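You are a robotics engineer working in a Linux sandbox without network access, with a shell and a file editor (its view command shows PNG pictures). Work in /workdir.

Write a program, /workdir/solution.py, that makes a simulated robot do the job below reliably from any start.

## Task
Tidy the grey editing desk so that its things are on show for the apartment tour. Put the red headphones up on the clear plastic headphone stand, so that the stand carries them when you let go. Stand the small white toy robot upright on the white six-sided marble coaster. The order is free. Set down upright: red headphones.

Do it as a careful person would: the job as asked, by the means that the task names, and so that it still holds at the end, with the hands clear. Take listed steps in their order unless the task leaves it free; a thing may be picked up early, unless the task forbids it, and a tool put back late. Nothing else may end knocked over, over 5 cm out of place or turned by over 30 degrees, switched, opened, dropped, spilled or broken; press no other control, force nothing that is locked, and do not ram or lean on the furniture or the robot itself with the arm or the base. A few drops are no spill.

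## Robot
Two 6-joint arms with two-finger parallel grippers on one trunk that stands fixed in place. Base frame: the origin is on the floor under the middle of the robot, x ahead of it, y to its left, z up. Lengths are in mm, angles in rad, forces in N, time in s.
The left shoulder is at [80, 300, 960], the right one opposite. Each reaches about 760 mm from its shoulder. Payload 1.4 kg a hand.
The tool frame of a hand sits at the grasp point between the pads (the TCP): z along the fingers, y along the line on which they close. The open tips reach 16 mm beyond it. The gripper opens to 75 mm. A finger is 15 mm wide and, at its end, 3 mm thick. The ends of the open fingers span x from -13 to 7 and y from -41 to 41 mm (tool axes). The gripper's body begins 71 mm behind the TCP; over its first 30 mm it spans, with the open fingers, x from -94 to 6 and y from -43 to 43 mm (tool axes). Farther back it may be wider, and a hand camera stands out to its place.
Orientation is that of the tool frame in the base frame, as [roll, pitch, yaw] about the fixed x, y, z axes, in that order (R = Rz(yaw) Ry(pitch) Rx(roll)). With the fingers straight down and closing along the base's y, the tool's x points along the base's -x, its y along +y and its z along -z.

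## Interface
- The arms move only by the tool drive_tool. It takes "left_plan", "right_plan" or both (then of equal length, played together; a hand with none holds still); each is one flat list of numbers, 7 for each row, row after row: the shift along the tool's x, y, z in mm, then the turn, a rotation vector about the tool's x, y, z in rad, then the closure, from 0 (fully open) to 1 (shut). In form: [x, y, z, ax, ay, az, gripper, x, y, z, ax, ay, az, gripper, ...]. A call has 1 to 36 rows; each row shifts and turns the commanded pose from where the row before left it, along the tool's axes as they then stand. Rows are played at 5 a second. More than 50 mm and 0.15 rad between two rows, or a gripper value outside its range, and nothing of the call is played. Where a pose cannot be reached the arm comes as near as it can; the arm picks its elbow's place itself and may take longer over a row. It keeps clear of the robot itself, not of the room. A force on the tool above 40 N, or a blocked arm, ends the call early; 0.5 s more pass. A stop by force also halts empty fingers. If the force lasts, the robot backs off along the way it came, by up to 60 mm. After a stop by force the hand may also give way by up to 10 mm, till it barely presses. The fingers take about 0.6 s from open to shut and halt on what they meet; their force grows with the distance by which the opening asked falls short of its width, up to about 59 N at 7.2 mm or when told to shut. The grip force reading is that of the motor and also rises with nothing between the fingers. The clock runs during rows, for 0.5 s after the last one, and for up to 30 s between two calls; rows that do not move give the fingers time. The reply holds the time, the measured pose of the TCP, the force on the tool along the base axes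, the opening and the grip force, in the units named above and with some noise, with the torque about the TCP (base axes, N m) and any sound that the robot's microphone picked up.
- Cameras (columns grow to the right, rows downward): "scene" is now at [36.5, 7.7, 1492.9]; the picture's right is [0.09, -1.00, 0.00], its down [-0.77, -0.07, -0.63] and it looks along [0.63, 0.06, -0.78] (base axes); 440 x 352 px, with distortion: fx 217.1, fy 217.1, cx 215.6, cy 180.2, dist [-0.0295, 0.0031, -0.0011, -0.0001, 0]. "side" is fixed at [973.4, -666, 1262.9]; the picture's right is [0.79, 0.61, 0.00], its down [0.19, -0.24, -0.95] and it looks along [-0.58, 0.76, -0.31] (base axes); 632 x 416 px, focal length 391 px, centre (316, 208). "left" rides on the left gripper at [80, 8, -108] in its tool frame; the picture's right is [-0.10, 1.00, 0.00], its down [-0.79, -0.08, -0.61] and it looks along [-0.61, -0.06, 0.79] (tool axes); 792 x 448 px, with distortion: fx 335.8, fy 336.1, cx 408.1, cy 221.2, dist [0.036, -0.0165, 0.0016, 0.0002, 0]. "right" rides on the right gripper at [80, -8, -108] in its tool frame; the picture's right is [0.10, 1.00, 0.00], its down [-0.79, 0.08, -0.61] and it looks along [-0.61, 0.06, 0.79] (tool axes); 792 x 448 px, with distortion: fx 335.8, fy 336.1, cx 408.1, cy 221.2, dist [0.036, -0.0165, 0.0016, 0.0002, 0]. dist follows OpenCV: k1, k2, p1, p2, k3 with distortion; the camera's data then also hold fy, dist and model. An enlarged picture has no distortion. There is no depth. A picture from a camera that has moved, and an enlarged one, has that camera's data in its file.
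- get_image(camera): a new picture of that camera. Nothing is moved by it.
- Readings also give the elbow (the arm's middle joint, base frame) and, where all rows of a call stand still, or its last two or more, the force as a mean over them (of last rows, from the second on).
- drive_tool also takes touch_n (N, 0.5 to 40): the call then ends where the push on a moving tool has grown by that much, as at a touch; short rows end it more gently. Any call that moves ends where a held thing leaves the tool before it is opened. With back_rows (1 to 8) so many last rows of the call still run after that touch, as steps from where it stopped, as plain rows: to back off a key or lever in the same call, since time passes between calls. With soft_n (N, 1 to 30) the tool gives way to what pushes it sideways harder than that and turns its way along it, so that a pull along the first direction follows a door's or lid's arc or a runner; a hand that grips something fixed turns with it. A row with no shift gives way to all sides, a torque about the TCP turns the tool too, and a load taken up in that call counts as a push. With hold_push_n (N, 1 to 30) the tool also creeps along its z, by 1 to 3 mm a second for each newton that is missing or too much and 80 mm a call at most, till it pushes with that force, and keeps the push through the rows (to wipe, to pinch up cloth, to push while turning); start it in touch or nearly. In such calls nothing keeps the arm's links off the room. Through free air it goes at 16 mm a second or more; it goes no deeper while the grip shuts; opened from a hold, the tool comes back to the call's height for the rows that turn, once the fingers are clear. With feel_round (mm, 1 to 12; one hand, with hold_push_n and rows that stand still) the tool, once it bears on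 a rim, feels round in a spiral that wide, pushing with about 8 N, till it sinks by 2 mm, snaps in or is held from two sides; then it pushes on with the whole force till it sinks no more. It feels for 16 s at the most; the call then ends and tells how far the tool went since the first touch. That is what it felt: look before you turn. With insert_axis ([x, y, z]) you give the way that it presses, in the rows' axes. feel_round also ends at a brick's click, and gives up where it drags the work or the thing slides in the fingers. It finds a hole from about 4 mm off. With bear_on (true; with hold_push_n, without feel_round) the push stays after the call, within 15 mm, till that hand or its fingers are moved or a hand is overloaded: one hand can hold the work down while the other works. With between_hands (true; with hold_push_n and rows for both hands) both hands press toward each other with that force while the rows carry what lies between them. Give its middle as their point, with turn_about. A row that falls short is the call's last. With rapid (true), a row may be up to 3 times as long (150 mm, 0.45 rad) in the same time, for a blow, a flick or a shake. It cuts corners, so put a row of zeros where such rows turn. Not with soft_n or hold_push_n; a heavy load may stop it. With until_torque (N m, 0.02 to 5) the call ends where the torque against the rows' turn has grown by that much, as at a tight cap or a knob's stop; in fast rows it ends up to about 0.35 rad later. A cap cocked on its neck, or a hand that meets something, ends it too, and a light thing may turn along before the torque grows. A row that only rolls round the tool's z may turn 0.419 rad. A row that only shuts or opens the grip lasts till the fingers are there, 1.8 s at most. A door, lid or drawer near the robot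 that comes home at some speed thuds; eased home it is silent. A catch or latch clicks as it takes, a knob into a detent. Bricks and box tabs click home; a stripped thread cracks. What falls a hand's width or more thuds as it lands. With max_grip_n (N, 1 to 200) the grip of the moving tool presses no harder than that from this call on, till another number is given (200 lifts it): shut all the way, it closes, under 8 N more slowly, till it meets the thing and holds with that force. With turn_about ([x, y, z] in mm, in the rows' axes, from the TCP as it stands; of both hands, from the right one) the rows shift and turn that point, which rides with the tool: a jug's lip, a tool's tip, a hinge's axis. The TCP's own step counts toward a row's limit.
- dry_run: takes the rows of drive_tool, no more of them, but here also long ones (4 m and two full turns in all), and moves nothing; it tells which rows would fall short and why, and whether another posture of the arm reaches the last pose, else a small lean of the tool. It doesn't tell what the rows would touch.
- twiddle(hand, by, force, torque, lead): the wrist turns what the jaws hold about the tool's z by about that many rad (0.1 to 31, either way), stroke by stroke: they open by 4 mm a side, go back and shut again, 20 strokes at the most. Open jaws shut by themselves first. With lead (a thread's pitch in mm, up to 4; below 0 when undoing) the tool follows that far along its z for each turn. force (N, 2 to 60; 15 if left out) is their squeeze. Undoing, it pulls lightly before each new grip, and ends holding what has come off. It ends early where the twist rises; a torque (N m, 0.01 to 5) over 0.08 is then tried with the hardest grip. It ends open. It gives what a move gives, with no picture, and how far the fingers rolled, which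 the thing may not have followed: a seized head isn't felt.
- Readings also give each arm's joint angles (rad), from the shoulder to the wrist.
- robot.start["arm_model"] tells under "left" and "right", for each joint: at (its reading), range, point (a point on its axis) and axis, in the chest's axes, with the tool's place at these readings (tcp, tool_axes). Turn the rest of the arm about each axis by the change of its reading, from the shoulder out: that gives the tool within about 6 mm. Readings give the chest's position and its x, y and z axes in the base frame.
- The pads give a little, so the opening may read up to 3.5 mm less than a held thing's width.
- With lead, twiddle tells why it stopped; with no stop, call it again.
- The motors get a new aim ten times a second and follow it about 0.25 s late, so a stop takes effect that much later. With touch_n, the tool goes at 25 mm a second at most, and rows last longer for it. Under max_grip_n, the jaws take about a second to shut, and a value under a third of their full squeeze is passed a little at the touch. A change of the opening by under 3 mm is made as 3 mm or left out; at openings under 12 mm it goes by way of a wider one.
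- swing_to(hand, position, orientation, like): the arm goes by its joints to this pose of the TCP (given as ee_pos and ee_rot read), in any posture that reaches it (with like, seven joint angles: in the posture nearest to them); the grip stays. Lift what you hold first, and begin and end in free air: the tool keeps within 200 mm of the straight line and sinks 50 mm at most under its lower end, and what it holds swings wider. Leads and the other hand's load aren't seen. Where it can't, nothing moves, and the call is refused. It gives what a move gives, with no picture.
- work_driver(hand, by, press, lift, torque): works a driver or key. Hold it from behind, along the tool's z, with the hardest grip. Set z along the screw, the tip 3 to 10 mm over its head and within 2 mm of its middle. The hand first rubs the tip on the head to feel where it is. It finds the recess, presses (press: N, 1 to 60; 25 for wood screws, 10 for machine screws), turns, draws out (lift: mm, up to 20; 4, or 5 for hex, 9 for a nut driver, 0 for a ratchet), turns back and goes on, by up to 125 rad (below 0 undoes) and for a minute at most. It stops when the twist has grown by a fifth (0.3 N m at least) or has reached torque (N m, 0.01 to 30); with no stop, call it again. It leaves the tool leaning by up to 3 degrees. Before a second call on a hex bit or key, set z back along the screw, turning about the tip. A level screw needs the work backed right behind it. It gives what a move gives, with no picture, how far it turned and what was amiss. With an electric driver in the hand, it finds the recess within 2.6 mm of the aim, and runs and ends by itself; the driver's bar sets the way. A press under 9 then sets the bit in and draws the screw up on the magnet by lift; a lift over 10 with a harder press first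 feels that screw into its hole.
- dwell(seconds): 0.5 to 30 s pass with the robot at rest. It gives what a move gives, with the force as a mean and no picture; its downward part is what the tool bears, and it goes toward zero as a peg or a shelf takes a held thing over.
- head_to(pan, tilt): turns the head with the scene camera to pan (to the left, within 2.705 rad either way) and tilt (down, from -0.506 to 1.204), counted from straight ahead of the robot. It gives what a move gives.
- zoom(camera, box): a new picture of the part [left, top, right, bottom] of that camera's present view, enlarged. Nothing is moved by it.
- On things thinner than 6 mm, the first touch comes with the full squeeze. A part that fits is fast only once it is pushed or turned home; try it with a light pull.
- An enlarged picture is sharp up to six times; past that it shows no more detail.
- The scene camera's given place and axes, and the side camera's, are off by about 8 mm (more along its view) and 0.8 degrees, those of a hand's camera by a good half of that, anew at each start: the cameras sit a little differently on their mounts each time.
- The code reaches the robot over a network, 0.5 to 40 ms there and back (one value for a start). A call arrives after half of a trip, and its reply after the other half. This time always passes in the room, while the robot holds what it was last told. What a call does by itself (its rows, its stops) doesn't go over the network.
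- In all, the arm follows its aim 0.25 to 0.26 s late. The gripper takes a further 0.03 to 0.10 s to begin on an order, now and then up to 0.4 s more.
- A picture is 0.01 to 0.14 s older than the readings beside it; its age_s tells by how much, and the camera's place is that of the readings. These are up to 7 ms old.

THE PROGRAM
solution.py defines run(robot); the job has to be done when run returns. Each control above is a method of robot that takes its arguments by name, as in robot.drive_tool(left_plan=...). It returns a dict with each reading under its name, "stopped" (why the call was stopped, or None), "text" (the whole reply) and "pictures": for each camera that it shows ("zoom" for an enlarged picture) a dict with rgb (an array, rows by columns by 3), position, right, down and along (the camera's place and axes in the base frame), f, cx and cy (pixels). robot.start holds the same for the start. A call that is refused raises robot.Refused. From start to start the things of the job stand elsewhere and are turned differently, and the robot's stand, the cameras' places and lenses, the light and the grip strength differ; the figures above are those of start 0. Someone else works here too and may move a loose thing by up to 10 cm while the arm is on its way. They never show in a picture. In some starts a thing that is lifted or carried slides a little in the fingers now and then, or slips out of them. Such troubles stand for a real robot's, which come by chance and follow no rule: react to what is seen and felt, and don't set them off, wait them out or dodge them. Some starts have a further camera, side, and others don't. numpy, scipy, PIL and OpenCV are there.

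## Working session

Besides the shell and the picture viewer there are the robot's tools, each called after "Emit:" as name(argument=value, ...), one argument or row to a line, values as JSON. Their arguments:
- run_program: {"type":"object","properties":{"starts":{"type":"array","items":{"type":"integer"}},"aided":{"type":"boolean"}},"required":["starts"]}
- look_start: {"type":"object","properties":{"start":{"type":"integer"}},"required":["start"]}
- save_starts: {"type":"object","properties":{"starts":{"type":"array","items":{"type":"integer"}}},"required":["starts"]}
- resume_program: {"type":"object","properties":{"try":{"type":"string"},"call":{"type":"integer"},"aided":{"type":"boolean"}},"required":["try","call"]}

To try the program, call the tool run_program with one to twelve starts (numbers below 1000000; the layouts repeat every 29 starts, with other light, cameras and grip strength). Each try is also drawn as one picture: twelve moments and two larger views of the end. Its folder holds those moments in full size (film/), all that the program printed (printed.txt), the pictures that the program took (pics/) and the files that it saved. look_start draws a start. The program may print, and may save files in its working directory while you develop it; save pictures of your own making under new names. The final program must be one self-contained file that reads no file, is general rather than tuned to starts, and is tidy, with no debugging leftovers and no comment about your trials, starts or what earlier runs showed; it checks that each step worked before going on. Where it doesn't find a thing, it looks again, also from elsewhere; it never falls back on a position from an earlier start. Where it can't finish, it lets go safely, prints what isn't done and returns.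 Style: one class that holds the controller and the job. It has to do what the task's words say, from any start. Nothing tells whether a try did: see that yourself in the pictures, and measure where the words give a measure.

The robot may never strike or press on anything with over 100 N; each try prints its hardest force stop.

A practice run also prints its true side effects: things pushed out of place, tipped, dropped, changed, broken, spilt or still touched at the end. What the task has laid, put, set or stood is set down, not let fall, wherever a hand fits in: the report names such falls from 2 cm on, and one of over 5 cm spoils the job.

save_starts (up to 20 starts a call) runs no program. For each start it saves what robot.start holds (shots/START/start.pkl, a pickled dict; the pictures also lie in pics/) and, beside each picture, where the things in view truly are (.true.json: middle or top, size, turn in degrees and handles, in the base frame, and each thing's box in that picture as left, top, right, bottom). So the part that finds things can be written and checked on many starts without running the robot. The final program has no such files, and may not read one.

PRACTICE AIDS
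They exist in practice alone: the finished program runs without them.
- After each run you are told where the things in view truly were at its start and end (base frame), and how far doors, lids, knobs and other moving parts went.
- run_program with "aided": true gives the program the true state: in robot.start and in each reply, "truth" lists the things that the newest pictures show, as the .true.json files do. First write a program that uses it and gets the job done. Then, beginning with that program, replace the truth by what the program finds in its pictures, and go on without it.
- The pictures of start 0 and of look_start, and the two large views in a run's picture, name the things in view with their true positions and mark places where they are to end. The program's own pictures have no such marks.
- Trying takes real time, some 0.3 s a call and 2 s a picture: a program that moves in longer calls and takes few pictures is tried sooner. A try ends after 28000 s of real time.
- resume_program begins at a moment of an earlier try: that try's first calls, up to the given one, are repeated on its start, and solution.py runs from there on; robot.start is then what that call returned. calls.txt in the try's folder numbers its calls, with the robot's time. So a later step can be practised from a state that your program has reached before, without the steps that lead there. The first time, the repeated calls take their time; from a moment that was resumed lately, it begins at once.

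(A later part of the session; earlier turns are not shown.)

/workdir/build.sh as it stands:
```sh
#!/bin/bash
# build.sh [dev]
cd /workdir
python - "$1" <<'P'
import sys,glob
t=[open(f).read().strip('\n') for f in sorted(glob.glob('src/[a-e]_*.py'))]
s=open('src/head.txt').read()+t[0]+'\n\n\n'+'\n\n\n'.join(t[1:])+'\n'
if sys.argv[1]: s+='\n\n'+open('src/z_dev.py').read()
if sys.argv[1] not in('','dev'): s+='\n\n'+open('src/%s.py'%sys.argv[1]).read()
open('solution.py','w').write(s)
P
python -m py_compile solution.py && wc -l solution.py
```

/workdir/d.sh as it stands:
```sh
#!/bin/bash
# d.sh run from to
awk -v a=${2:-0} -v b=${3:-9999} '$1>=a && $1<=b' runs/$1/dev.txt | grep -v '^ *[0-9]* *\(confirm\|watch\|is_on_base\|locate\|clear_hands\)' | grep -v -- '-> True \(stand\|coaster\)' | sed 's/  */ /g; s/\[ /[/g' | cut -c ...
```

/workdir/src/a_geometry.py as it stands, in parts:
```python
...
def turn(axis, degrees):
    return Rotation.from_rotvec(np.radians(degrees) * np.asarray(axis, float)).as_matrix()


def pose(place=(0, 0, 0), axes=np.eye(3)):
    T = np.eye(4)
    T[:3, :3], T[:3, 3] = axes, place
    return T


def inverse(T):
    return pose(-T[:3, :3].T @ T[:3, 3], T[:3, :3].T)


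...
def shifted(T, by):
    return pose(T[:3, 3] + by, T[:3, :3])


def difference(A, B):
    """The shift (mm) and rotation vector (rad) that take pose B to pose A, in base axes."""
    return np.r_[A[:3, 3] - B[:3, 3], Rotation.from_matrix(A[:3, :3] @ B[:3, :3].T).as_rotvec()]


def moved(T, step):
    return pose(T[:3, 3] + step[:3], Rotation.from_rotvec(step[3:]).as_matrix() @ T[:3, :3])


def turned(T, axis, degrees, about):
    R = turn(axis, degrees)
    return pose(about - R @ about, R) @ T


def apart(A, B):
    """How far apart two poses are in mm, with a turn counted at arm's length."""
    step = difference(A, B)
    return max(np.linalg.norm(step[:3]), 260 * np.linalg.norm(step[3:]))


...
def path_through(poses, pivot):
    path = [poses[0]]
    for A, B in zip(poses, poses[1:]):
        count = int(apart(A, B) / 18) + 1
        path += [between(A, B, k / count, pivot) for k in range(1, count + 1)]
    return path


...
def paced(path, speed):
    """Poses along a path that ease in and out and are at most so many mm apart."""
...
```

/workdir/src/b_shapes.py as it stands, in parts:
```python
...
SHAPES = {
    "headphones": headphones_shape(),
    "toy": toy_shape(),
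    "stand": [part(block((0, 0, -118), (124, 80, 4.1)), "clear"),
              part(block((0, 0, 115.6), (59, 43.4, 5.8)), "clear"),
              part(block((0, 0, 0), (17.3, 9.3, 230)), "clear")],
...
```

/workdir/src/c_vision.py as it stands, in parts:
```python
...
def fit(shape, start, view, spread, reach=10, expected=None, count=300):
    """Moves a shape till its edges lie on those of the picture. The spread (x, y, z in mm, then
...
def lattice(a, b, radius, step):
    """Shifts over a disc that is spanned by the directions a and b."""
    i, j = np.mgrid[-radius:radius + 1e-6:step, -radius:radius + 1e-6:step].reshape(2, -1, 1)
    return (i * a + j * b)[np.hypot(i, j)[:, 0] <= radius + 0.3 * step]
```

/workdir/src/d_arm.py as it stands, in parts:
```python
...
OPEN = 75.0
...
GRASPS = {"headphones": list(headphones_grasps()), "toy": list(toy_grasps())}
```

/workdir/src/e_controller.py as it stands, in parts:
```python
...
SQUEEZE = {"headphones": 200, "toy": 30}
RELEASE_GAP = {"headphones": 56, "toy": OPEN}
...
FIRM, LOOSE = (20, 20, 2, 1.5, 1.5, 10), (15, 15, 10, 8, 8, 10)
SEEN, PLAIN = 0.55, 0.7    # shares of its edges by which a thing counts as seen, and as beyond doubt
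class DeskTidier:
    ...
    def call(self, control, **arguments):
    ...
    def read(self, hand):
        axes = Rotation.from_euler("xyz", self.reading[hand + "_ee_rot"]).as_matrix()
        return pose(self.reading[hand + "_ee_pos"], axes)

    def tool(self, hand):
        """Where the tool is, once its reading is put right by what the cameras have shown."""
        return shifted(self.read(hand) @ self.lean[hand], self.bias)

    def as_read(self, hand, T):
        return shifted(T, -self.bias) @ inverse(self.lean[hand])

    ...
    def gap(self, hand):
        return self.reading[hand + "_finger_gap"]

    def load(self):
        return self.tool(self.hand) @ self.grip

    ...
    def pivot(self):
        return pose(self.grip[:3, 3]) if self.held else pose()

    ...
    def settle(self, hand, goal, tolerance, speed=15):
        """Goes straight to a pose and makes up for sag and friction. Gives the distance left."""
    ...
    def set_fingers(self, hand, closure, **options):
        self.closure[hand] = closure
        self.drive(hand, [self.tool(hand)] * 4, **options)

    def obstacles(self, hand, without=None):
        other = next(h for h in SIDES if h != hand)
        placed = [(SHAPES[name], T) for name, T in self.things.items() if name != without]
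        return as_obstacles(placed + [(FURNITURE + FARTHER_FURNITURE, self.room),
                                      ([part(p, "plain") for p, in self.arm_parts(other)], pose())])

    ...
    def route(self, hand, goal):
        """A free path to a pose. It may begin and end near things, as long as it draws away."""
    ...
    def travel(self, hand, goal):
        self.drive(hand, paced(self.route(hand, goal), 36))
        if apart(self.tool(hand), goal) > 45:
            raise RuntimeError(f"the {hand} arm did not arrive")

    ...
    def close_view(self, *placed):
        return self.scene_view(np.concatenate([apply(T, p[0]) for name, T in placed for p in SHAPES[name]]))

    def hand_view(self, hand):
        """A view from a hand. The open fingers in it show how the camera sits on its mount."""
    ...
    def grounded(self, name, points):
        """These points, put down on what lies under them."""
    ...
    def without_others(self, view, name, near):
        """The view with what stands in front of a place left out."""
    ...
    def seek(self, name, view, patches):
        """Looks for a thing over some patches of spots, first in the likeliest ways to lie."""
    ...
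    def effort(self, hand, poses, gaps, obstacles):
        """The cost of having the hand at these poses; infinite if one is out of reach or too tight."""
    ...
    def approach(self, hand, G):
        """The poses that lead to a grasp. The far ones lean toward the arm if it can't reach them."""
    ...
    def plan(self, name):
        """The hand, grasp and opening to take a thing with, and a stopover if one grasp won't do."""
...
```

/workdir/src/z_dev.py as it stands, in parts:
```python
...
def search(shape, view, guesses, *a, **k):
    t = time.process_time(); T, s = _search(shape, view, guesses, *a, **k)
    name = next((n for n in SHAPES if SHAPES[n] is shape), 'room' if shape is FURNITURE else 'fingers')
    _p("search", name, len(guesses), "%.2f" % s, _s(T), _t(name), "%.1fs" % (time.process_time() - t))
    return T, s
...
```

```bash
cd /workdir && cat > ed.py <<'E'
class Ed:
    def __init__(s,p='/workdir/src/e_controller.py'):s.p=p;s.s=open(p).read()
    def rep(s,a,b):
        assert s.s.count(a)==1,(s.s.count(a),a)
        s.s=s.s.replace(a,b)
    def fn(s,name,text):
        import re
        m=re.search(r'^( *)def %s\(.*?(?=^\1def |^\1# ---|^def |^class |\Z)'%name,s.s,re.S|re.M);assert m,name
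        tail=m.group(0)[len(m.group(0).rstrip('\n')):]
        s.s=s.s[:m.start()]+(text.strip('\n')+tail if text.strip() else '')+s.s[m.end():]
    def save(s):open(s.p,'w').write(s.s)
E
python - <<'E'
from ed import Ed
e=Ed()
e.fn('drive','''
    def drive(self, hand, poses, relax=False, **options):
        """Plays one row for each pose. The command keeps the lead over the soft arm that it has now;
        with relax, that lead fades out."""
        lead = difference(self.aim[hand], self.read(hand))
        aims = [self.aim[hand]] + [moved(self.as_read(hand, T), lead * (max(0, 0.75 - k / 4) if relax else 1))
                                   for k, T in enumerate(poses)]
        steps = [difference(inverse(A) @ B, pose()) for A, B in zip(aims, aims[1:])]
        for first in range(0, len(steps), 36):
            rows = [float(v) for step in steps[first:first + 36] for v in (*step, self.closure[hand])]
            reply = self.call("drive_tool", **{hand + "_plan": rows}, **options)
            short = reply["stopped"] or "out of reach" in reply["text"]
            self.aim[hand] = self.read(hand) if short else aims[first + len(rows) // 7]
            if self.held and self.gap(self.hand) < 12:
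                name, self.held = self.held, None
                raise RuntimeError(f"the {name} slipped out of the fingers")
            if reply["stopped"]:
                raise RuntimeError(f"the {hand} arm was stopped: {reply['stopped']}")
            if short:
                return
''')
e.fn('glide','''
    def glide(self, hand, goal, speed=15, relax=False):
        self.drive(hand, paced(path_through([self.tool(hand), goal], self.pivot()), speed), relax)
''')
e.rep("self.drive(hand, paced(self.route(hand, goal), 36))","self.drive(hand, paced(self.route(hand, goal), 32), relax=True)")
e.fn('confirm','''
    def confirm(self, name, near, view=None):
        """Looks closely for a thing near a pose, and notes where it is if it's there."""
        view = self.without_others(view or self.close_view((name, near)), name, near[:3, 3])
        rested = self.rested(name, near)
        T, score = fit(SHAPES[name], *((near, view, LOOSE) if rested is None else (rested, view, FIRM)))
        if score < PLAIN or name == "toy":
            other = self.seek(name, view, [self.grounded(name, near[:3, 3] + lattice(X, Y, 24, 3))])
            if other[1] > score + 0.02:
                T, score = other
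        if score > SEEN:
            self.things[name] = T
        return score > SEEN
''')
e.fn('sight','''
    def sight(self, hand, name, doubt, trust):
        """Sees a thing from a hand, up to doubt (mm) from its known place. What it is off by goes to
        put the hand's pose right if it is less than trust. Tells whether that was so."""
        view, known = self.hand_view(hand), self.things[name]
        faces = (known, known @ pose(axes=turn(Z, 180))) if name == "toy" else (known,)
        guesses = [(shifted(turned(face, Z, yaw, known[:3, 3]), z * Z), lattice(X, Y, doubt, 3))
                   for face in faces for yaw in (-14, -7, 0, 7, 14) for z in (-doubt / 3, 0, doubt / 3)]
        T, score = search(SHAPES[name], view, guesses, (15, 15, 15, 4, 4, 6), 3, 8)
        if score < 0.45:
            raise RuntimeError(f"the {name} is not where it was seen")
        in_hand, rested = inverse(self.tool(hand)) @ T, self.rested(name, T)
        stayed = np.linalg.norm((T - known)[:2, 3]) < trust
        if rested is not None:
            lean = self.lean[hand] @ pose(axes=(in_hand @ inverse(rested) @ self.tool(hand))[:3, :3].T)
            if Rotation.from_matrix(lean[:3, :3]).magnitude() < 0.12:
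                self.lean[hand] = lean
            off = (*known[:2, 3], rested[2, 3]) - (self.tool(hand) @ in_hand)[:3, 3]
            self.bias += off * (stayed, stayed, 1)
        self.things[name] = self.tool(hand) @ in_hand
        return stayed
''')
e.fn('pick','''
    def pick(self, name, hand, grasp):
        """Closes in on a thing in stages, with a look before each, and grips it."""
        self.hand, was = hand, self.things[name]
        self.travel(hand, self.approach(hand, was @ grasp)[0])
        still, score = fit(SHAPES[name], was, self.close_view((name, was)), FIRM)
        unmoved = score > 0.42 and np.linalg.norm((still - was)[:3, 3]) < 8
        for stage, doubt, trust, tolerance in ((1, 42, 45 if unmoved else 20, 8), (2, 15, 15, 4), (3, 12, 10, 2.5)):
            meant = self.things[name] @ grasp
            stayed = self.sight(hand, name, doubt, trust)
            _, grasp, opening = min(GRASPS[name], key=lambda way: apart(self.things[name] @ way[1], meant))
            poses = self.approach(hand, self.things[name] @ grasp)
            if not stayed and (stage == 3 or self.effort(hand, poses, [OPEN] * 4, self.obstacles(hand, name)) > 20):
                raise RuntimeError(f"the {name} has been moved")
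            left = self.settle(hand, poses[stage], tolerance)
        if left > 7:
            raise RuntimeError(f"the hand does not get to the {name}")
        self.set_fingers(hand, 1.0, max_grip_n=SQUEEZE[name])
        if abs(self.gap(hand) - opening) > 10:
            raise RuntimeError(f"the fingers missed the {name}")
        self.held, self.grip = name, inverse(self.tool(hand)) @ self.things.pop(name)
''')
e.fn('lower','''
    def lower(self, height):
        """Lowers the held thing till it is carried, which should be at about this height. Friction may
        also halt the arm for a step or two, so a halt higher up has to last longer to count."""
        heights = [self.load()[2, 3]]
        for _ in range(int((heights[0] - height) / 6) + 9):
            self.glide(self.hand, shifted(self.tool(self.hand), -6 * Z), 9)
            heights.append(self.load()[2, 3])
            over = heights[-1] - height
            steps = 2 if over < 7 else 5
            if len(heights) > steps and heights[-1 - steps] - heights[-1] < 2 * steps:
                if over < 20:
                    return
                break
            if over < -22:
                break
        raise RuntimeError(f"the {self.held} did not come to rest where it should")
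''')
e.fn('let_go','''
    def let_go(self):
        hand, name = self.hand, self.held
        self.things[name], self.held = self.load(), None
        self.set_fingers(hand, 1 - RELEASE_GAP[name] / OPEN)
        self.glide(hand, shifted(self.tool(hand) @ pose(-75 * Z), 15 * (name == "toy") * Z), relax=True)
        self.closure[hand] = 0.0
''')
e.rep("self.glide(hand, shifted(self.tool(hand) @ pose(-60 * Z), 15 * Z))","self.glide(hand, shifted(self.tool(hand) @ pose(-60 * Z), 15 * Z), relax=True)")
e.rep('''                    *way, stop = self.plan(name)
                    self.pick(name, *way)
''','''                    hand, grasp, _, stop = self.plan(name)
                    self.pick(name, hand, grasp)
''')
e.save()
E
./build.sh dev
```

```text
1314 solution.py
```

Emit:
run_program(
  starts=[1,10,14,19,5,22],
  aided=true,
)

```text
start 1: the program ran to its end; ended at 85 s after 79 calls; force stops 0; side effects: none; picture: runs/010_start1/film.png
truly, at the start (base frame, mm): red headphones middle [460.0, 63.0, 794.0], turned 45.0 degrees; headphone stand middle [660.0, -215.0, 880.0], turned -68.0 degrees; toy robot middle [709.0, 207.0, 917.0], turned -93.0 degrees; marble coaster middle [566.0, -80.0, 765.0], turned 61.0 degrees; power adapter middle [507.0, 384.0, 771.0], turned 125.0 degrees; video cable middle [426.0, 469.0, 763.0]; wide video plug middle [308.0, 451.0, 764.0], turned -148.0 degrees; left monitor middle [392.0, 615.0, 935.0], turned -26.0 degrees; left monitor screen middle [383.0, 599.0, 1080.0], turned to -0.0 degrees (shut -2.0, open 18.0); left desk drawer middle [139.0, 447.0, 683.0], slid to 0.0 (shut 0.0, open 300.0); right monitor middle [779.0, 228.0, 935.0], turned -66.0 degrees; right desk drawer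 middle [595.0, -9.0, 683.0], slid to 0.0 (shut 0.0, open 180.0); left white drawer middle [228.0, 672.0, 792.0], slid to 0.0 (shut 0.0, open 180.0); right monitor screen middle [762.0, 221.0, 1080.0], turned to -0.0 degrees (shut -2.0, open 18.0); card reader middle [228.0, 692.0, 868.0], turned -57.0 degrees; printer print button middle [805.0, -380.0, 777.0], slid to -0.0 (shut 0.0, open 2.0)
truly, at the end (base frame, mm): red headphones middle [663.0, -216.0, 906.0], turned 87.0 degrees; headphone stand middle [660.0, -215.0, 880.0], turned -68.0 degrees; toy robot middle [709.0, 207.0, 917.0], turned -93.0 degrees; marble coaster middle [566.0, -80.0, 765.0], turned 61.0 degrees; wide video plug middle [308.0, 451.0, 764.0], turned -148.0 degrees; video cable middle [426.0, 469.0, 763.0]; power adapter middle [507.0, 384.0, 771.0], turned 125.0 degrees; left monitor screen middle [383.0, 599.0, 1080.0], turned to -0.0 degrees (shut -2.0, open 18.0); left monitor middle [392.0, 615.0, 935.0], turned -26.0 degrees; charging cable middle [616.0, 341.0, 763.0]; left desk drawer middle [139.0, 447.0, 683.0], slid to 0.0 (shut 0.0, open 300.0); card reader middle [228.0, 692.0, 868.0], turned -57.0 degrees; left white drawer middle [228.0, 672.0, 792.0], slid to 0.0 (shut 0.0, open 180.0)
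truly, parts that move: left monitor screen turns from -2 (shut) to 18 (open) degrees: -0 at the start, -0 to -0 on the way, -0 at the end; left desk drawer slides from 0 (shut) to 300 (open) mm: 0 at the start, 0 to 0 on the way, 0 at the end; right desk drawer slides from 0 (shut) to 180 (open) mm: 0 at the start, 0 to 0 on the way, 0 at the end; left white drawer slides from 0 (shut) to 180 (open) mm: 0 at the start, 0 to 0 on the way, 0 at the end; right monitor screen turns from -2 (shut) to 18 (open) degrees: -0 at the start, -0 to -0 on the way, -0 at the end; printer print button slides from 0 (shut) to 2 (open) mm: -0 at the start, -0 to -0 on the way, -0 at the end; printer power button slides from 0 (shut) to 2 (open) mm: -0 at the start, -0 to -0 on the way, -0 at the end; left monitor power button slides from 0 (shut) to 2 (open) mm: -0 at the start, -0 to -0 on the way, -0 at the end
Setback: the right arm did not arrive.
Setback: the right arm did not arrive.
Setback: the right arm did not arrive.
Setback: the right arm did not arrive.
Setback: the right arm did not arrive.
Setback: the right arm did not arrive.
Setback: the right arm did not arrive.
Setback: the right arm did not arrive.
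Setback: the right arm did not arrive.
Setback: the right arm did not arrive.
Setback: the right arm did not arrive.
Setback: the right arm did not arrive.
Setback: the right arm did not arrive.
Setback: the right arm did not arrive.
Setback: the right arm did not arrive.
Setback: the right arm did not arrive.
Setback: the right arm did not arrive.
Setback: the right arm did not arrive.
Setback: the right arm did not arrive.
Setback: the right arm did not arrive.
Setback: the right arm did not arrive.
Setback: the right arm did not arrive.
Setback: the right arm did not arrive.
Setback: the right arm did not arrive.
Setback: the right arm did not arrive.
Not done: the headphones on the stand.
Not done: the toy on the coaster.
calls 79 cpu 11

start 10: the program ran to its end; ended at 91 s after 101 calls; force stops 0; side effects: none; picture: runs/010_start10/film.png
truly, at the start (base frame, mm): red headphones middle [425.0, 28.0, 794.0], turned 45.0 degrees; headphone stand middle [740.0, -257.0, 880.0], turned -121.0 degrees; toy robot middle [674.0, 172.0, 917.0], turned -93.0 degrees; marble coaster middle [536.0, -134.0, 765.0], turned 176.0 degrees; power adapter middle [472.0, 348.0, 771.0], turned 125.0 degrees; video cable middle [390.0, 434.0, 763.0]; wide video plug middle [343.0, 432.0, 764.0], turned 144.0 degrees; wide video plug middle [273.0, 416.0, 764.0], turned -148.0 degrees; charging cable middle [580.0, 306.0, 763.0]; left monitor middle [356.0, 580.0, 935.0], turned -26.0 degrees; memory stick middle [208.0, 530.0, 864.0], turned -41.0 degrees; left monitor screen middle [347.0, 563.0, 1080.0], turned to -0.0 degrees (shut -2.0, open 18.0); right desk drawer middle [560.0, -45.0, 683.0], slid to 0.0 (shut 0.0, open 180.0); right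 monitor middle [744.0, 192.0, 935.0], turned -66.0 degrees; right monitor screen middle [726.0, 186.0, 1080.0], turned to -0.0 degrees (shut -2.0, open 18.0); left white drawer middle [192.0, 637.0, 792.0], slid to 0.0 (shut 0.0, open 180.0)
truly, at the end (base frame, mm): red headphones middle [735.0, -255.0, 904.0], turned 61.0 degrees; headphone stand middle [740.0, -257.0, 880.0], turned -121.0 degrees; toy robot middle [542.0, -137.0, 819.0], turned -130.0 degrees; marble coaster middle [536.0, -134.0, 765.0], turned 176.0 degrees; wide video plug middle [343.0, 432.0, 764.0], turned 144.0 degrees; wide video plug middle [273.0, 416.0, 764.0], turned -148.0 degrees; video cable middle [390.0, 434.0, 763.0]; power adapter middle [472.0, 348.0, 771.0], turned 125.0 degrees; left monitor screen middle [347.0, 563.0, 1080.0], turned to -0.0 degrees (shut -2.0, open 18.0); memory stick middle [208.0, 530.0, 864.0], turned -41.0 degrees; left monitor middle [356.0, 580.0, 935.0], turned -26.0 degrees; charging cable middle [580.0, 306.0, 763.0]; card reader middle [192.0, 656.0, 868.0], turned -57.0 degrees; left white drawer middle [192.0, 637.0, 792.0], slid to 0.0 (shut 0.0, open 180.0); right monitor screen middle [726.0, 186.0, 1080.0], turned to -0.1 degrees (shut -2.0, open 18.0); right monitor middle [744.0, 192.0, 935.0], turned -66.0 degrees
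truly, parts that move: left monitor screen turns from -2 (shut) to 18 (open) degrees: -0 at the start, -0 to -0 on the way, -0 at the end; right desk drawer slides from 0 (shut) to 180 (open) mm: 0 at the start, 0 to 0 on the way, 0 at the end; right monitor screen turns from -2 (shut) to 18 (open) degrees: -0 at the start, -0.1 to -0 on the way, -0.1 at the end; left white drawer slides from 0 (shut) to 180 (open) mm: 0 at the start, 0 to 0 on the way, 0 at the end; left monitor power button slides from 0 (shut) to 2 (open) mm: -0 at the start, -0 to -0 on the way, -0 at the end; right white drawer slides from 0 (shut) to 180 (open) mm: 0 at the start, 0 to 0 on the way, 0 at the end; right monitor power button slides from 0 (shut) to 2 (open) mm: -0 at the start, -0 to -0 on the way, -0 at the end; printer print button slides from 0 (shut) to 2 (open) mm: -0 at the start, -0 to -0 on the way, -0 at the end
Done: the headphones on the stand.
Done: the toy on the coaster.
calls 101 cpu 15

start 14: the program ran to its end; ended at 91 s after 101 calls; force stops 0; side effects: none; picture: runs/010_start14/film.png
truly, at the start (base frame, mm): red headphones middle [425.0, 28.0, 794.0], turned 45.0 degrees; headphone stand middle [618.0, -242.0, 880.0], turned -24.0 degrees; toy robot middle [674.0, 172.0, 917.0], turned -93.0 degrees; marble coaster middle [673.0, -92.0, 765.0], turned -12.0 degrees; power adapter middle [472.0, 348.0, 771.0], turned 125.0 degrees; video cable middle [390.0, 434.0, 763.0]; wide video plug middle [273.0, 416.0, 764.0], turned -148.0 degrees; left monitor middle [356.0, 580.0, 935.0], turned -26.0 degrees; memory stick middle [208.0, 530.0, 864.0], turned -41.0 degrees; left monitor screen middle [347.0, 563.0, 1080.0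], turned to -0.0 degrees (shut -2.0, open 18.0); right desk drawer middle [560.0, -45.0, 683.0], slid to 0.0 (shut 0.0, open 180.0); right monitor middle [744.0, 192.0, 935.0], turned -66.0 degrees; right monitor screen middle [726.0, 186.0, 1080.0], turned to -0.0 degrees (shut -2.0, open 18.0); left white drawer middle [192.0, 637.0, 792.0], slid to 0.0 (shut 0.0, open 180.0); card reader middle [192.0, 656.0, 868.0], turned -57.0 degrees; printer power button middle [794.0, -391.0, 777.0], slid to -0.0 (shut 0.0, open 2.0)
truly, at the end (base frame, mm): red headphones middle [618.0, -242.0, 904.0], turned 90.0 degrees; headphone stand middle [618.0, -242.0, 880.0], turned -24.0 degrees; toy robot middle [666.0, -80.0, 819.0], turned -132.0 degrees; marble coaster middle [673.0, -92.0, 765.0], turned -12.0 degrees; wide video plug middle [273.0, 416.0, 764.0], turned -148.0 degrees; video cable middle [390.0, 434.0, 763.0]; power adapter middle [472.0, 348.0, 771.0], turned 125.0 degrees; left monitor screen middle [347.0, 563.0, 1080.0], turned to -0.0 degrees (shut -2.0, open 18.0); memory stick middle [208.0, 530.0, 864.0], turned -41.0 degrees; left monitor middle [356.0, 580.0, 935.0], turned -26.0 degrees; card reader middle [192.0, 656.0, 868.0], turned -57.0 degrees; left white drawer middle [192.0, 637.0, 792.0], slid to 0.0 (shut 0.0, open 180.0); right monitor screen middle [726.0, 186.0, 1080.0], turned to -0.1 degrees (shut -2.0, open 18.0)
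truly, parts that move: left monitor screen turns from -2 (shut) to 18 (open) degrees: -0 at the start, -0 to -0 on the way, -0 at the end; right desk drawer slides from 0 (shut) to 180 (open) mm: 0 at the start, 0 to 0 on the way, 0 at the end; right monitor screen turns from -2 (shut) to 18 (open) degrees: -0 at the start, -0.1 to -0 on the way, -0.1 at the end; left white drawer slides from 0 (shut) to 180 (open) mm: 0 at the start, 0 to 0 on the way, 0 at the end; printer power button slides from 0 (shut) to 2 (open) mm: -0 at the start, -0 to -0 on the way, -0 at the end; left monitor power button slides from 0 (shut) to 2 (open) mm: -0 at the start, -0 to -0 on the way, -0 at the end; right white drawer slides from 0 (shut) to 180 (open) mm: 0 at the start, 0 to 0 on the way, 0 at the end; right monitor power button slides from 0 (shut) to 2 (open) mm: -0 at the start, -0 to -0 on the way, -0 at the end
Done: the headphones on the stand.
Done: the toy on the coaster.
calls 101 cpu 15

start 19: the program ran to its end; ended at 262 s after 296 calls; force stops 0; side effects: none; picture: runs/010_start19/film.png
truly, at the start (base frame, mm): red headphones middle [460.0, -7.0, 794.0], turned 45.0 degrees; headphone stand middle [757.0, -323.0, 880.0], turned 64.0 degrees; toy robot middle [709.0, 136.0, 917.0], turned -93.0 degrees; marble coaster middle [694.0, -150.0, 765.0], turned 177.0 degrees; wide video plug middle [308.0, 380.0, 764.0], turned -148.0 degrees; left monitor middle [392.0, 544.0, 935.0], turned -26.0 degrees; charging cable middle [616.0, 270.0, 763.0]; left monitor screen middle [383.0, 528.0, 1080.0], turned to -0.0 degrees (shut -2.0, open 18.0); left desk drawer middle [139.0, 376.0, 683.0], slid to 0.0 (shut 0.0, open 300.0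); left white drawer middle [228.0, 601.0, 792.0], slid to 0.0 (shut 0.0, open 180.0); right desk drawer middle [595.0, -80.0, 683.0], slid to 0.0 (shut 0.0, open 180.0); card reader middle [228.0, 621.0, 868.0], turned -57.0 degrees; plug adapter middle [157.0, 595.0, 863.0], turned -20.0 degrees; right monitor middle [779.0, 157.0, 935.0], turned -66.0 degrees; right monitor screen middle [762.0, 150.0, 1080.0], turned to -0.0 degrees (shut -2.0, open 18.0)
truly, at the end (base frame, mm): red headphones middle [753.0, -321.0, 904.0], turned 63.0 degrees; headphone stand middle [757.0, -323.0, 880.0], turned 64.0 degrees; toy robot middle [517.0, -11.0, 808.0], turned -147.0 degrees; marble coaster middle [694.0, -150.0, 765.0], turned 177.0 degrees; wide video plug middle [308.0, 380.0, 764.0], turned -148.0 degrees; memory stick middle [244.0, 495.0, 864.0], turned -41.0 degrees; left monitor screen middle [383.0, 528.0, 1080.0], turned to -0.0 degrees (shut -2.0, open 18.0); left monitor middle [392.0, 544.0, 935.0], turned -26.0 degrees; card reader middle [228.0, 621.0, 868.0], turned -57.0 degrees; left white drawer middle [228.0, 601.0, 792.0], slid to 0.0 (shut 0.0, open 180.0); left desk drawer middle [139.0, 376.0, 683.0], slid to 0.0 (shut 0.0, open 300.0)
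truly, parts that move: left monitor screen turns from -2 (shut) to 18 (open) degrees: -0 at the start, -0 to -0 on the way, -0 at the end; left desk drawer slides from 0 (shut) to 300 (open) mm: 0 at the start, 0 to 0 on the way, 0 at the end; left white drawer slides from 0 (shut) to 180 (open) mm: 0 at the start, 0 to 0 on the way, 0 at the end; right desk drawer slides from 0 (shut) to 180 (open) mm: 0 at the start, 0 to 0 on the way, 0 at the end; right monitor screen turns from -2 (shut) to 18 (open) degrees: -0 at the start, -0.1 to -0 on the way, -0.1 at the end; left monitor power button slides from 0 (shut) to 2 (open) mm: -0 at the start, -0 to -0 on the way, -0 at the end; right white drawer slides from 0 (shut) to 180 (open) mm: 0 at the start, 0 to 0 on the way, 0 at the end; right monitor power button slides from 0 (shut) to 2 (open) mm: -0 at the start, -0 to -0 on the way, -0 at the end
Setback: the toy can't be made out in the hand.
Setback: the toy can't be made out in the hand.
Setback: the toy can't be made out in the hand.
Setback: the toy can't be made out in the hand.
Setback: the toy can't be made out in the hand.
Setback: the toy can't be made out in the hand.
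Setback: the toy can't be made out in the hand.
Setback: the toy can't be made out in the hand.
Setback: the toy can't be made out in the hand.
Setback: the toy has been moved.
Done: the headphones on the stand.
Not done: the toy on the coaster.
calls 296 cpu 43

start 5: the program ran to its end; ended at 103 s after 108 calls; force stops 0; side effects: none; picture: runs/010_start5/film.png
truly, at the start (base frame, mm): red headphones middle [495.0, 28.0, 794.0], turned 45.0 degrees; headphone stand middle [792.0, -249.0, 880.0], turned 131.0 degrees; toy robot middle [745.0, 172.0, 917.0], turned -93.0 degrees; marble coaster middle [622.0, -130.0, 765.0], turned 119.0 degrees; wide video plug middle [344.0, 416.0, 764.0], turned -148.0 degrees; video cable middle [461.0, 434.0, 763.0]; charging cable middle [651.0, 306.0, 763.0]; left monitor middle [427.0, 580.0, 935.0], turned -26.0 degrees; left desk drawer middle [175.0, 411.0, 683.0], slid to 0.0 (shut 0.0, open 300.0); left monitor screen middle [418.0, 563.0, 1080.0], turned to -0.0 degrees (shut -2.0, open 18.0); left white drawer middle [263.0, 637.0, 792.0], slid to 0.0 (shut 0.0, open 180.0); card reader middle [263.0, 656.0, 868.0], turned -57.0 degrees; plug adapter middle [193.0, 631.0, 863.0], turned -20.0 degrees; right desk drawer middle [631.0, -45.0, 683.0], slid to 0.0 (shut 0.0, open 180.0); right monitor middle [815.0, 192.0, 935.0], turned -66.0 degrees
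truly, at the end (base frame, mm): red headphones middle [792.0, -250.0, 905.0], turned 94.0 degrees; headphone stand middle [792.0, -249.0, 880.0], turned 131.0 degrees; toy robot middle [626.0, -132.0, 819.0], turned -130.0 degrees; marble coaster middle [622.0, -130.0, 765.0], turned 119.0 degrees; memory stick middle [279.0, 530.0, 864.0], turned -41.0 degrees; wide video plug middle [344.0, 416.0, 764.0], turned -148.0 degrees; left monitor screen middle [418.0, 563.0, 1080.0], turned to -0.0 degrees (shut -2.0, open 18.0); video cable middle [461.0, 434.0, 763.0]; left monitor middle [427.0, 580.0, 935.0], turned -26.0 degrees; left desk drawer middle [175.0, 411.0, 683.0], slid to 0.0 (shut 0.0, open 300.0); plug adapter middle [193.0, 631.0, 863.0], turned -20.0 degrees; card reader middle [263.0, 656.0, 868.0], turned -57.0 degrees; left white drawer middle [263.0, 637.0, 792.0], slid to 0.0 (shut 0.0, open 180.0)
truly, parts that move: left desk drawer slides from 0 (shut) to 300 (open) mm: 0 at the start, 0 to 0 on the way, 0 at the end; left monitor screen turns from -2 (shut) to 18 (open) degrees: -0 at the start, -0 to -0 on the way, -0 at the end; left white drawer slides from 0 (shut) to 180 (open) mm: 0 at the start, 0 to 0 on the way, 0 at the end; right desk drawer slides from 0 (shut) to 180 (open) mm: 0 at the start, 0 to 0 on the way, 0 at the end; left monitor power button slides from 0 (shut) to 2 (open) mm: -0 at the start, -0 to -0 on the way, -0 at the end; right white drawer slides from 0 (shut) to 180 (open) mm: 0 at the start, 0 to 0 on the way, 0 at the end; right monitor power button slides from 0 (shut) to 2 (open) mm: -0 at the start, -0 to -0 on the way, -0 at the end; printer print button slides from 0 (shut) to 2 (open) mm: -0 at the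 start, -0 to -0 on the way, -0 at the end
Done: the headphones on the stand.
Done: the toy on the coaster.
calls 108 cpu 21

start 22: the program ran to its end; ended at 100 s after 145 calls; force stops 0; side effects: none; picture: runs/010_start22/film.png
truly, at the start (base frame, mm): red headphones middle [495.0, 28.0, 794.0], turned 45.0 degrees; headphone stand middle [742.0, -312.0, 880.0], turned -89.0 degrees; toy robot middle [745.0, 172.0, 917.0], turned -93.0 degrees; marble coaster middle [670.0, -122.0, 765.0], turned -74.0 degrees; wide video plug middle [344.0, 416.0, 764.0], turned -148.0 degrees; video cable middle [461.0, 434.0, 763.0]; charging cable middle [651.0, 306.0, 763.0]; left monitor middle [427.0, 580.0, 935.0], turned -26.0 degrees; left desk drawer middle [175.0, 411.0, 683.0], slid to 0.0 (shut 0.0, open 300.0); left monitor screen middle [418.0, 563.0, 1080.0], turned to -0.0 degrees (shut -2.0, open 18.0); left white drawer middle [263.0, 637.0, 792.0], slid to 0.0 (shut 0.0, open 180.0); right desk drawer middle [631.0, -45.0, 683.0], slid to 0.0 (shut 0.0, open 180.0); right monitor middle [815.0, 192.0, 935.0], turned -66.0 degrees
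truly, at the end (base frame, mm): red headphones middle [745.0, -312.0, 905.0], turned 83.0 degrees; headphone stand middle [742.0, -312.0, 880.0], turned -89.0 degrees; toy robot middle [662.0, -111.0, 819.0], turned -130.0 degrees; marble coaster middle [670.0, -122.0, 765.0], turned -74.0 degrees; wide video plug middle [344.0, 416.0, 764.0], turned -148.0 degrees; memory stick middle [279.0, 530.0, 864.0], turned -41.0 degrees; left monitor screen middle [418.0, 563.0, 1080.0], turned to -0.0 degrees (shut -2.0, open 18.0); left monitor middle [427.0, 580.0, 935.0], turned -26.0 degrees; left desk drawer middle [175.0, 411.0, 683.0], slid to 0.0 (shut 0.0, open 300.0); card reader middle [263.0, 656.0, 868.0], turned -57.0 degrees; left white drawer middle [263.0, 637.0, 792.0], slid to 0.0 (shut 0.0, open 180.0)
truly, parts that move: left desk drawer slides from 0 (shut) to 300 (open) mm: 0 at the start, 0 to 0 on the way, 0 at the end; left monitor screen turns from -2 (shut) to 18 (open) degrees: -0 at the start, -0 to -0 on the way, -0 at the end; left white drawer slides from 0 (shut) to 180 (open) mm: 0 at the start, 0 to 0 on the way, 0 at the end; right desk drawer slides from 0 (shut) to 180 (open) mm: 0 at the start, 0 to 0 on the way, 0 at the end; left monitor power button slides from 0 (shut) to 2 (open) mm: -0 at the start, -0 to -0 on the way, -0 at the end; right monitor screen turns from -2 (shut) to 18 (open) degrees: -0 at the start, -0.1 to -0 on the way, -0.1 at the end; right white drawer slides from 0 (shut) to 180 (open) mm: 0 at the start, 0 to 0 on the way, 0 at the end; right monitor power button slides from 0 (shut) to 2 (open) mm: -0 at the start, -0 to -0 on the way, -0 at the end
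Setback: no hand can take the headphones to the stand.
Setback: no hand can take the headphones to the stand.
Setback: no hand can take the headphones to the stand.
Setback: no hand can take the headphones to the stand.
Setback: no hand can take the headphones to the stand.
Setback: no hand can take the headphones to the stand.
Setback: no hand can take the headphones to the stand.
Setback: no hand can take the headphones to the stand.
Done: the headphones on the stand.
Done: the toy on the coaster.
calls 145 cpu 24
```

```bash
cd /workdir && ./d.sh 010_start1 22 58 420 | grep -v 'search stand'
```

```text
 22 drive right 1 t=22 [462.6 -24.5 784.2] F [-6.4, -2.8, 0.5] gap 75.0 
 23 drive right 4 t=24 [463. -24.5 784.4] F [-3.3, -1.0, -0.6] gap 31.4 
 23 draw_clear
 24 drive right 4 t=25 [457.8 -32.3 794.1] F [0.0, 0.7, -4.0] gap 31.4 load [478. 63.5 800. ] yaw 49 tilt 100.7 TRUE [458. 53. 797.] yaw 42 tilt 100 
 25 drive right 3 t=26 [465.1 -29. 810.2] F [-5.6, -2.7, -4.3] gap 31.2 load [485.3 66.6 818.2] yaw 49 tilt 100.0 TRUE [465. 57. 815.] yaw 42 tilt 99 
 25 carry
 26 search headphones 17 0.78 [489.3 64.3 816. ] yaw 41 tilt 99.9 TRUE [465. 57. 815.] yaw 42 tilt 99 0.3s
 26 -> 18.1
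 27 drive right 7 t=29 [519.8 -101.8 876.2] F [7.6, 3.9, -2.4] gap 31.2 load [527. -5.9 867.9] yaw 53 tilt 74.6 TRUE [499. -11. 872.] yaw 54 tilt 75 
 28 search headphones 17 0.77 [523.9 -2.8 872.6] yaw 53 tilt 74.9 TRUE [499. -11. 872.] yaw 54 tilt 75 0.3s
 28 -> False stand [683. -206.1 879.8] yaw 110 tilt 0.4 TRUE [660. -215. 880.] yaw -68 tilt 0
 28 -> 3.2
 29 drive right 6 t=31 [550.9 -164.2 922.2] F [8.9, 4.3, -1.0] gap 31.2 load [545.2 -68.5 896.6] yaw 65 tilt 50.3 TRUE [517. -72. 899.] yaw 66 tilt 52 
 30 search headphones 17 0.74 [540.9 -64.1 901. ] yaw 65 tilt 51.7 TRUE [517. -72. 899.] yaw 66 tilt 52 0.3s
 30 -> False stand [683. -206.1 879.8] yaw 110 tilt 0.4 TRUE [660. -215. 880.] yaw -68 tilt 0
 30 -> 3.8
 31 drive right 6 t=34 [565.6 -222.6 948.3] F [-0.6, -0.1, -2.4] gap 31.2 load [552. -129.2 907.7] yaw 76 tilt 27.7 TRUE [528. -134. 908.] yaw 77 tilt 29 
 32 search headphones 17 0.72 [551.7 -125.8 909.8] yaw 76 tilt 29.6 TRUE [528. -134. 908.] yaw 77 tilt 29 0.3s
 32 -> 4.5
 33 drive right 7 t=36 [576.9 -278.5 990.2] F [-3.2, -0.4, 0.2] gap 31.2 load [570.1 -190.1 933.9] yaw 86 tilt 3.5 TRUE [547. -193. 934.] yaw 87 tilt 4 
 34 search headphones 17 0.74 [570.5 -185. 934.6] yaw 86 tilt 4.5 TRUE [547. -193. 934.] yaw 87 tilt 4 0.3s
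 34 -> 3.2
 34 -> [683. -206.1 904.8] yaw 87 tilt 0.0
 34 hang
 35 drive right 5 t=38 [615.1 -295.4 981.5] F [-3.7, -0.2, -0.8] gap 31.2 load [611.9 -202.8 924.2] yaw 87 tilt 0.7 TRUE [589. -209. 924.] yaw 88 tilt 1 
 36 search headphones 17 0.75 [611.7 -200.4 924.3] yaw 87 tilt 0.9 TRUE [589. -209. 924.] yaw 88 tilt 1 0.3s
 36 -> 1.2
 37 drive right 4 t=40 [643.6 -297.9 993.2] F [-3.1, -0.6, -3.4] gap 31.2 load [641.4 -203.3 935.4] yaw 87 tilt 0.8 TRUE [618. -211. 934.] yaw 88 tilt 1 
 38 search headphones 17 0.73 [641.2 -202.4 935.2] yaw 87 tilt 0.8 TRUE [618. -211. 934.] yaw 88 tilt 1 0.3s
 38 -> 0.7
 39 drive right 3 t=41 [662. -300.7 991.2] F [-4.5, -0.8, -2.6] gap 31.2 load [659.7 -205.3 933.2] yaw 87 tilt 0.2 TRUE [637. -214. 933.] yaw 87 tilt 0 
 40 search headphones 17 0.74 [659.4 -205. 933.7] yaw 86 tilt 0.3 TRUE [637. -214. 933.] yaw 87 tilt 0 0.3s
 40 -> 0.3
 41 drive right 2 t=42 [675.4 -301. 990.3] F [-4.6, -0.3, -1.7] gap 31.2 load [672.7 -205.7 932.1] yaw 86 tilt 0.2 TRUE [649. -214. 931.] yaw 87 tilt 0 
 42 search headphones 17 0.75 [672.6 -205.6 931.7] yaw 86 tilt 0.2 TRUE [649. -214. 931.] yaw 87 tilt 0 0.3s
 42 -> 0.3
 43 drive right 1 t=44 [684.4 -301.6 990.3] F [-1.6, 0.7, -2.3] gap 31.2 load [681.6 -206.2 931.7] yaw 86 tilt 0.2 TRUE [659. -215. 931.] yaw 87 tilt 0 
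 44 search headphones 17 0.76 [682. -206. 931.2] yaw 86 tilt 0.3 TRUE [659. -215. 931.] yaw 87 tilt 0 0.3s
 44 -> 0.3
 44 lower 904.3186731658634
 45 drive right 1 t=44 [684.7 -301.2 982.1] F [-3.9, 0.5, -0.4] gap 31.2 load [681.6 -205.6 923. ] yaw 86 tilt 1.0 TRUE [658. -215. 923.] yaw 87 tilt 1 
 46 drive right 1 t=45 [685.6 -302.2 979.5] F [-2.5, 0.0, 0.8] gap 31.2 load [682.9 -206.6 920.4] yaw 86 tilt 0.7 TRUE [660. -215. 920.] yaw 87 tilt 1 
 47 drive right 1 t=46 [686.1 -302. 974.5] F [0.6, 0.7, -0.1] gap 31.2 load [683.5 -206.4 915.4] yaw 86 tilt 0.6 TRUE [660. -215. 915.] yaw 87 tilt 1 
 48 drive right 1 t=47 [686.4 -301.7 968.8] F [0.8, -0.1, 0.2] gap 31.2 load [683.8 -206.1 909.7] yaw 86 tilt 0.6 TRUE [661. -215. 909.] yaw 87 tilt 0 
 49 drive right 1 t=48 [687.3 -301.8 965.9] F [0.4, 0.2, 0.4] gap 31.2 load [685.5 -206.2 906.8] yaw 86 tilt 0.2 TRUE [662. -215. 907.] yaw 87 tilt 0 
 50 drive right 1 t=48 [687.7 -302.1 965.5] F [-3.6, 0.5, 2.9] gap 31.2 load [686.8 -206.4 906.4] yaw 86 tilt 1.1 TRUE [664. -215. 907.] yaw 87 tilt 1 
 51 search headphones 17 0.72 [686.9 -206.5 907.4] yaw 86 tilt 1.2 TRUE [664. -215. 907.] yaw 87 tilt 1 0.3s
 51 -> 0.5
 51 -> True off [0.7 0.1 2.7]
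 51 let_go
 52 drive right 4 t=50 [688.6 -301.4 976.3] F [-0.4, 0.2, 0.8] gap 56.2 
 53 drive right 7 t=52 [615.8 -294.9 958.3] F [4.9, 1.2, -3.4] gap 56.2 
 53 survey headphones
 53 travel right
 54 drive right 14 t=56 [350. -335.4 974.4] F [6.6, 11.7, -2.1] gap 73.9 
 54 XX travel the right arm did not arrive
 54 XX clear_hands the right arm did not arrive
 54 XX survey the right arm did not arrive
 54 survey headphones
 54 travel right
 55 drive right 3 t=57 [348.5 -335.9 975. ] F [7.5, 13.5, -3.2] gap 73.8 
 55 XX travel the right arm did not arrive
 55 XX clear_hands the right arm did not arrive
 55 XX survey the right arm did not arrive
 55 survey headphones
 55 travel right
 56 drive right 3 t=58 [347.9 -335.6 975.1] F [6.9, 12.2, -0.9] gap 73.8 
 56 XX travel the right arm did not arrive
 56 XX clear_hands the right arm did not arrive
 56 XX survey the right arm did not arrive
 56 survey headphones
 56 travel right
 57 drive right 3 t=59 [347.9 -335.6 975.1] F [6.6, 13.6, -2.0] gap 73.8 
 57 XX travel the right arm did not arrive
 57 XX clear_hands the right arm did not arrive
 57 XX survey the right arm did not arrive
 57 survey headphones
 57 travel right
 58 drive right 3 t=60 [347.9 -335.2 975.4] F [8.3, 11.0, -0.6] gap 73.8 
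 58 XX travel the right arm did not arrive
 58 XX clear_hands the right arm did not arrive
 58 XX survey the right arm did not arrive
 58 survey headphones
 58 travel right
```

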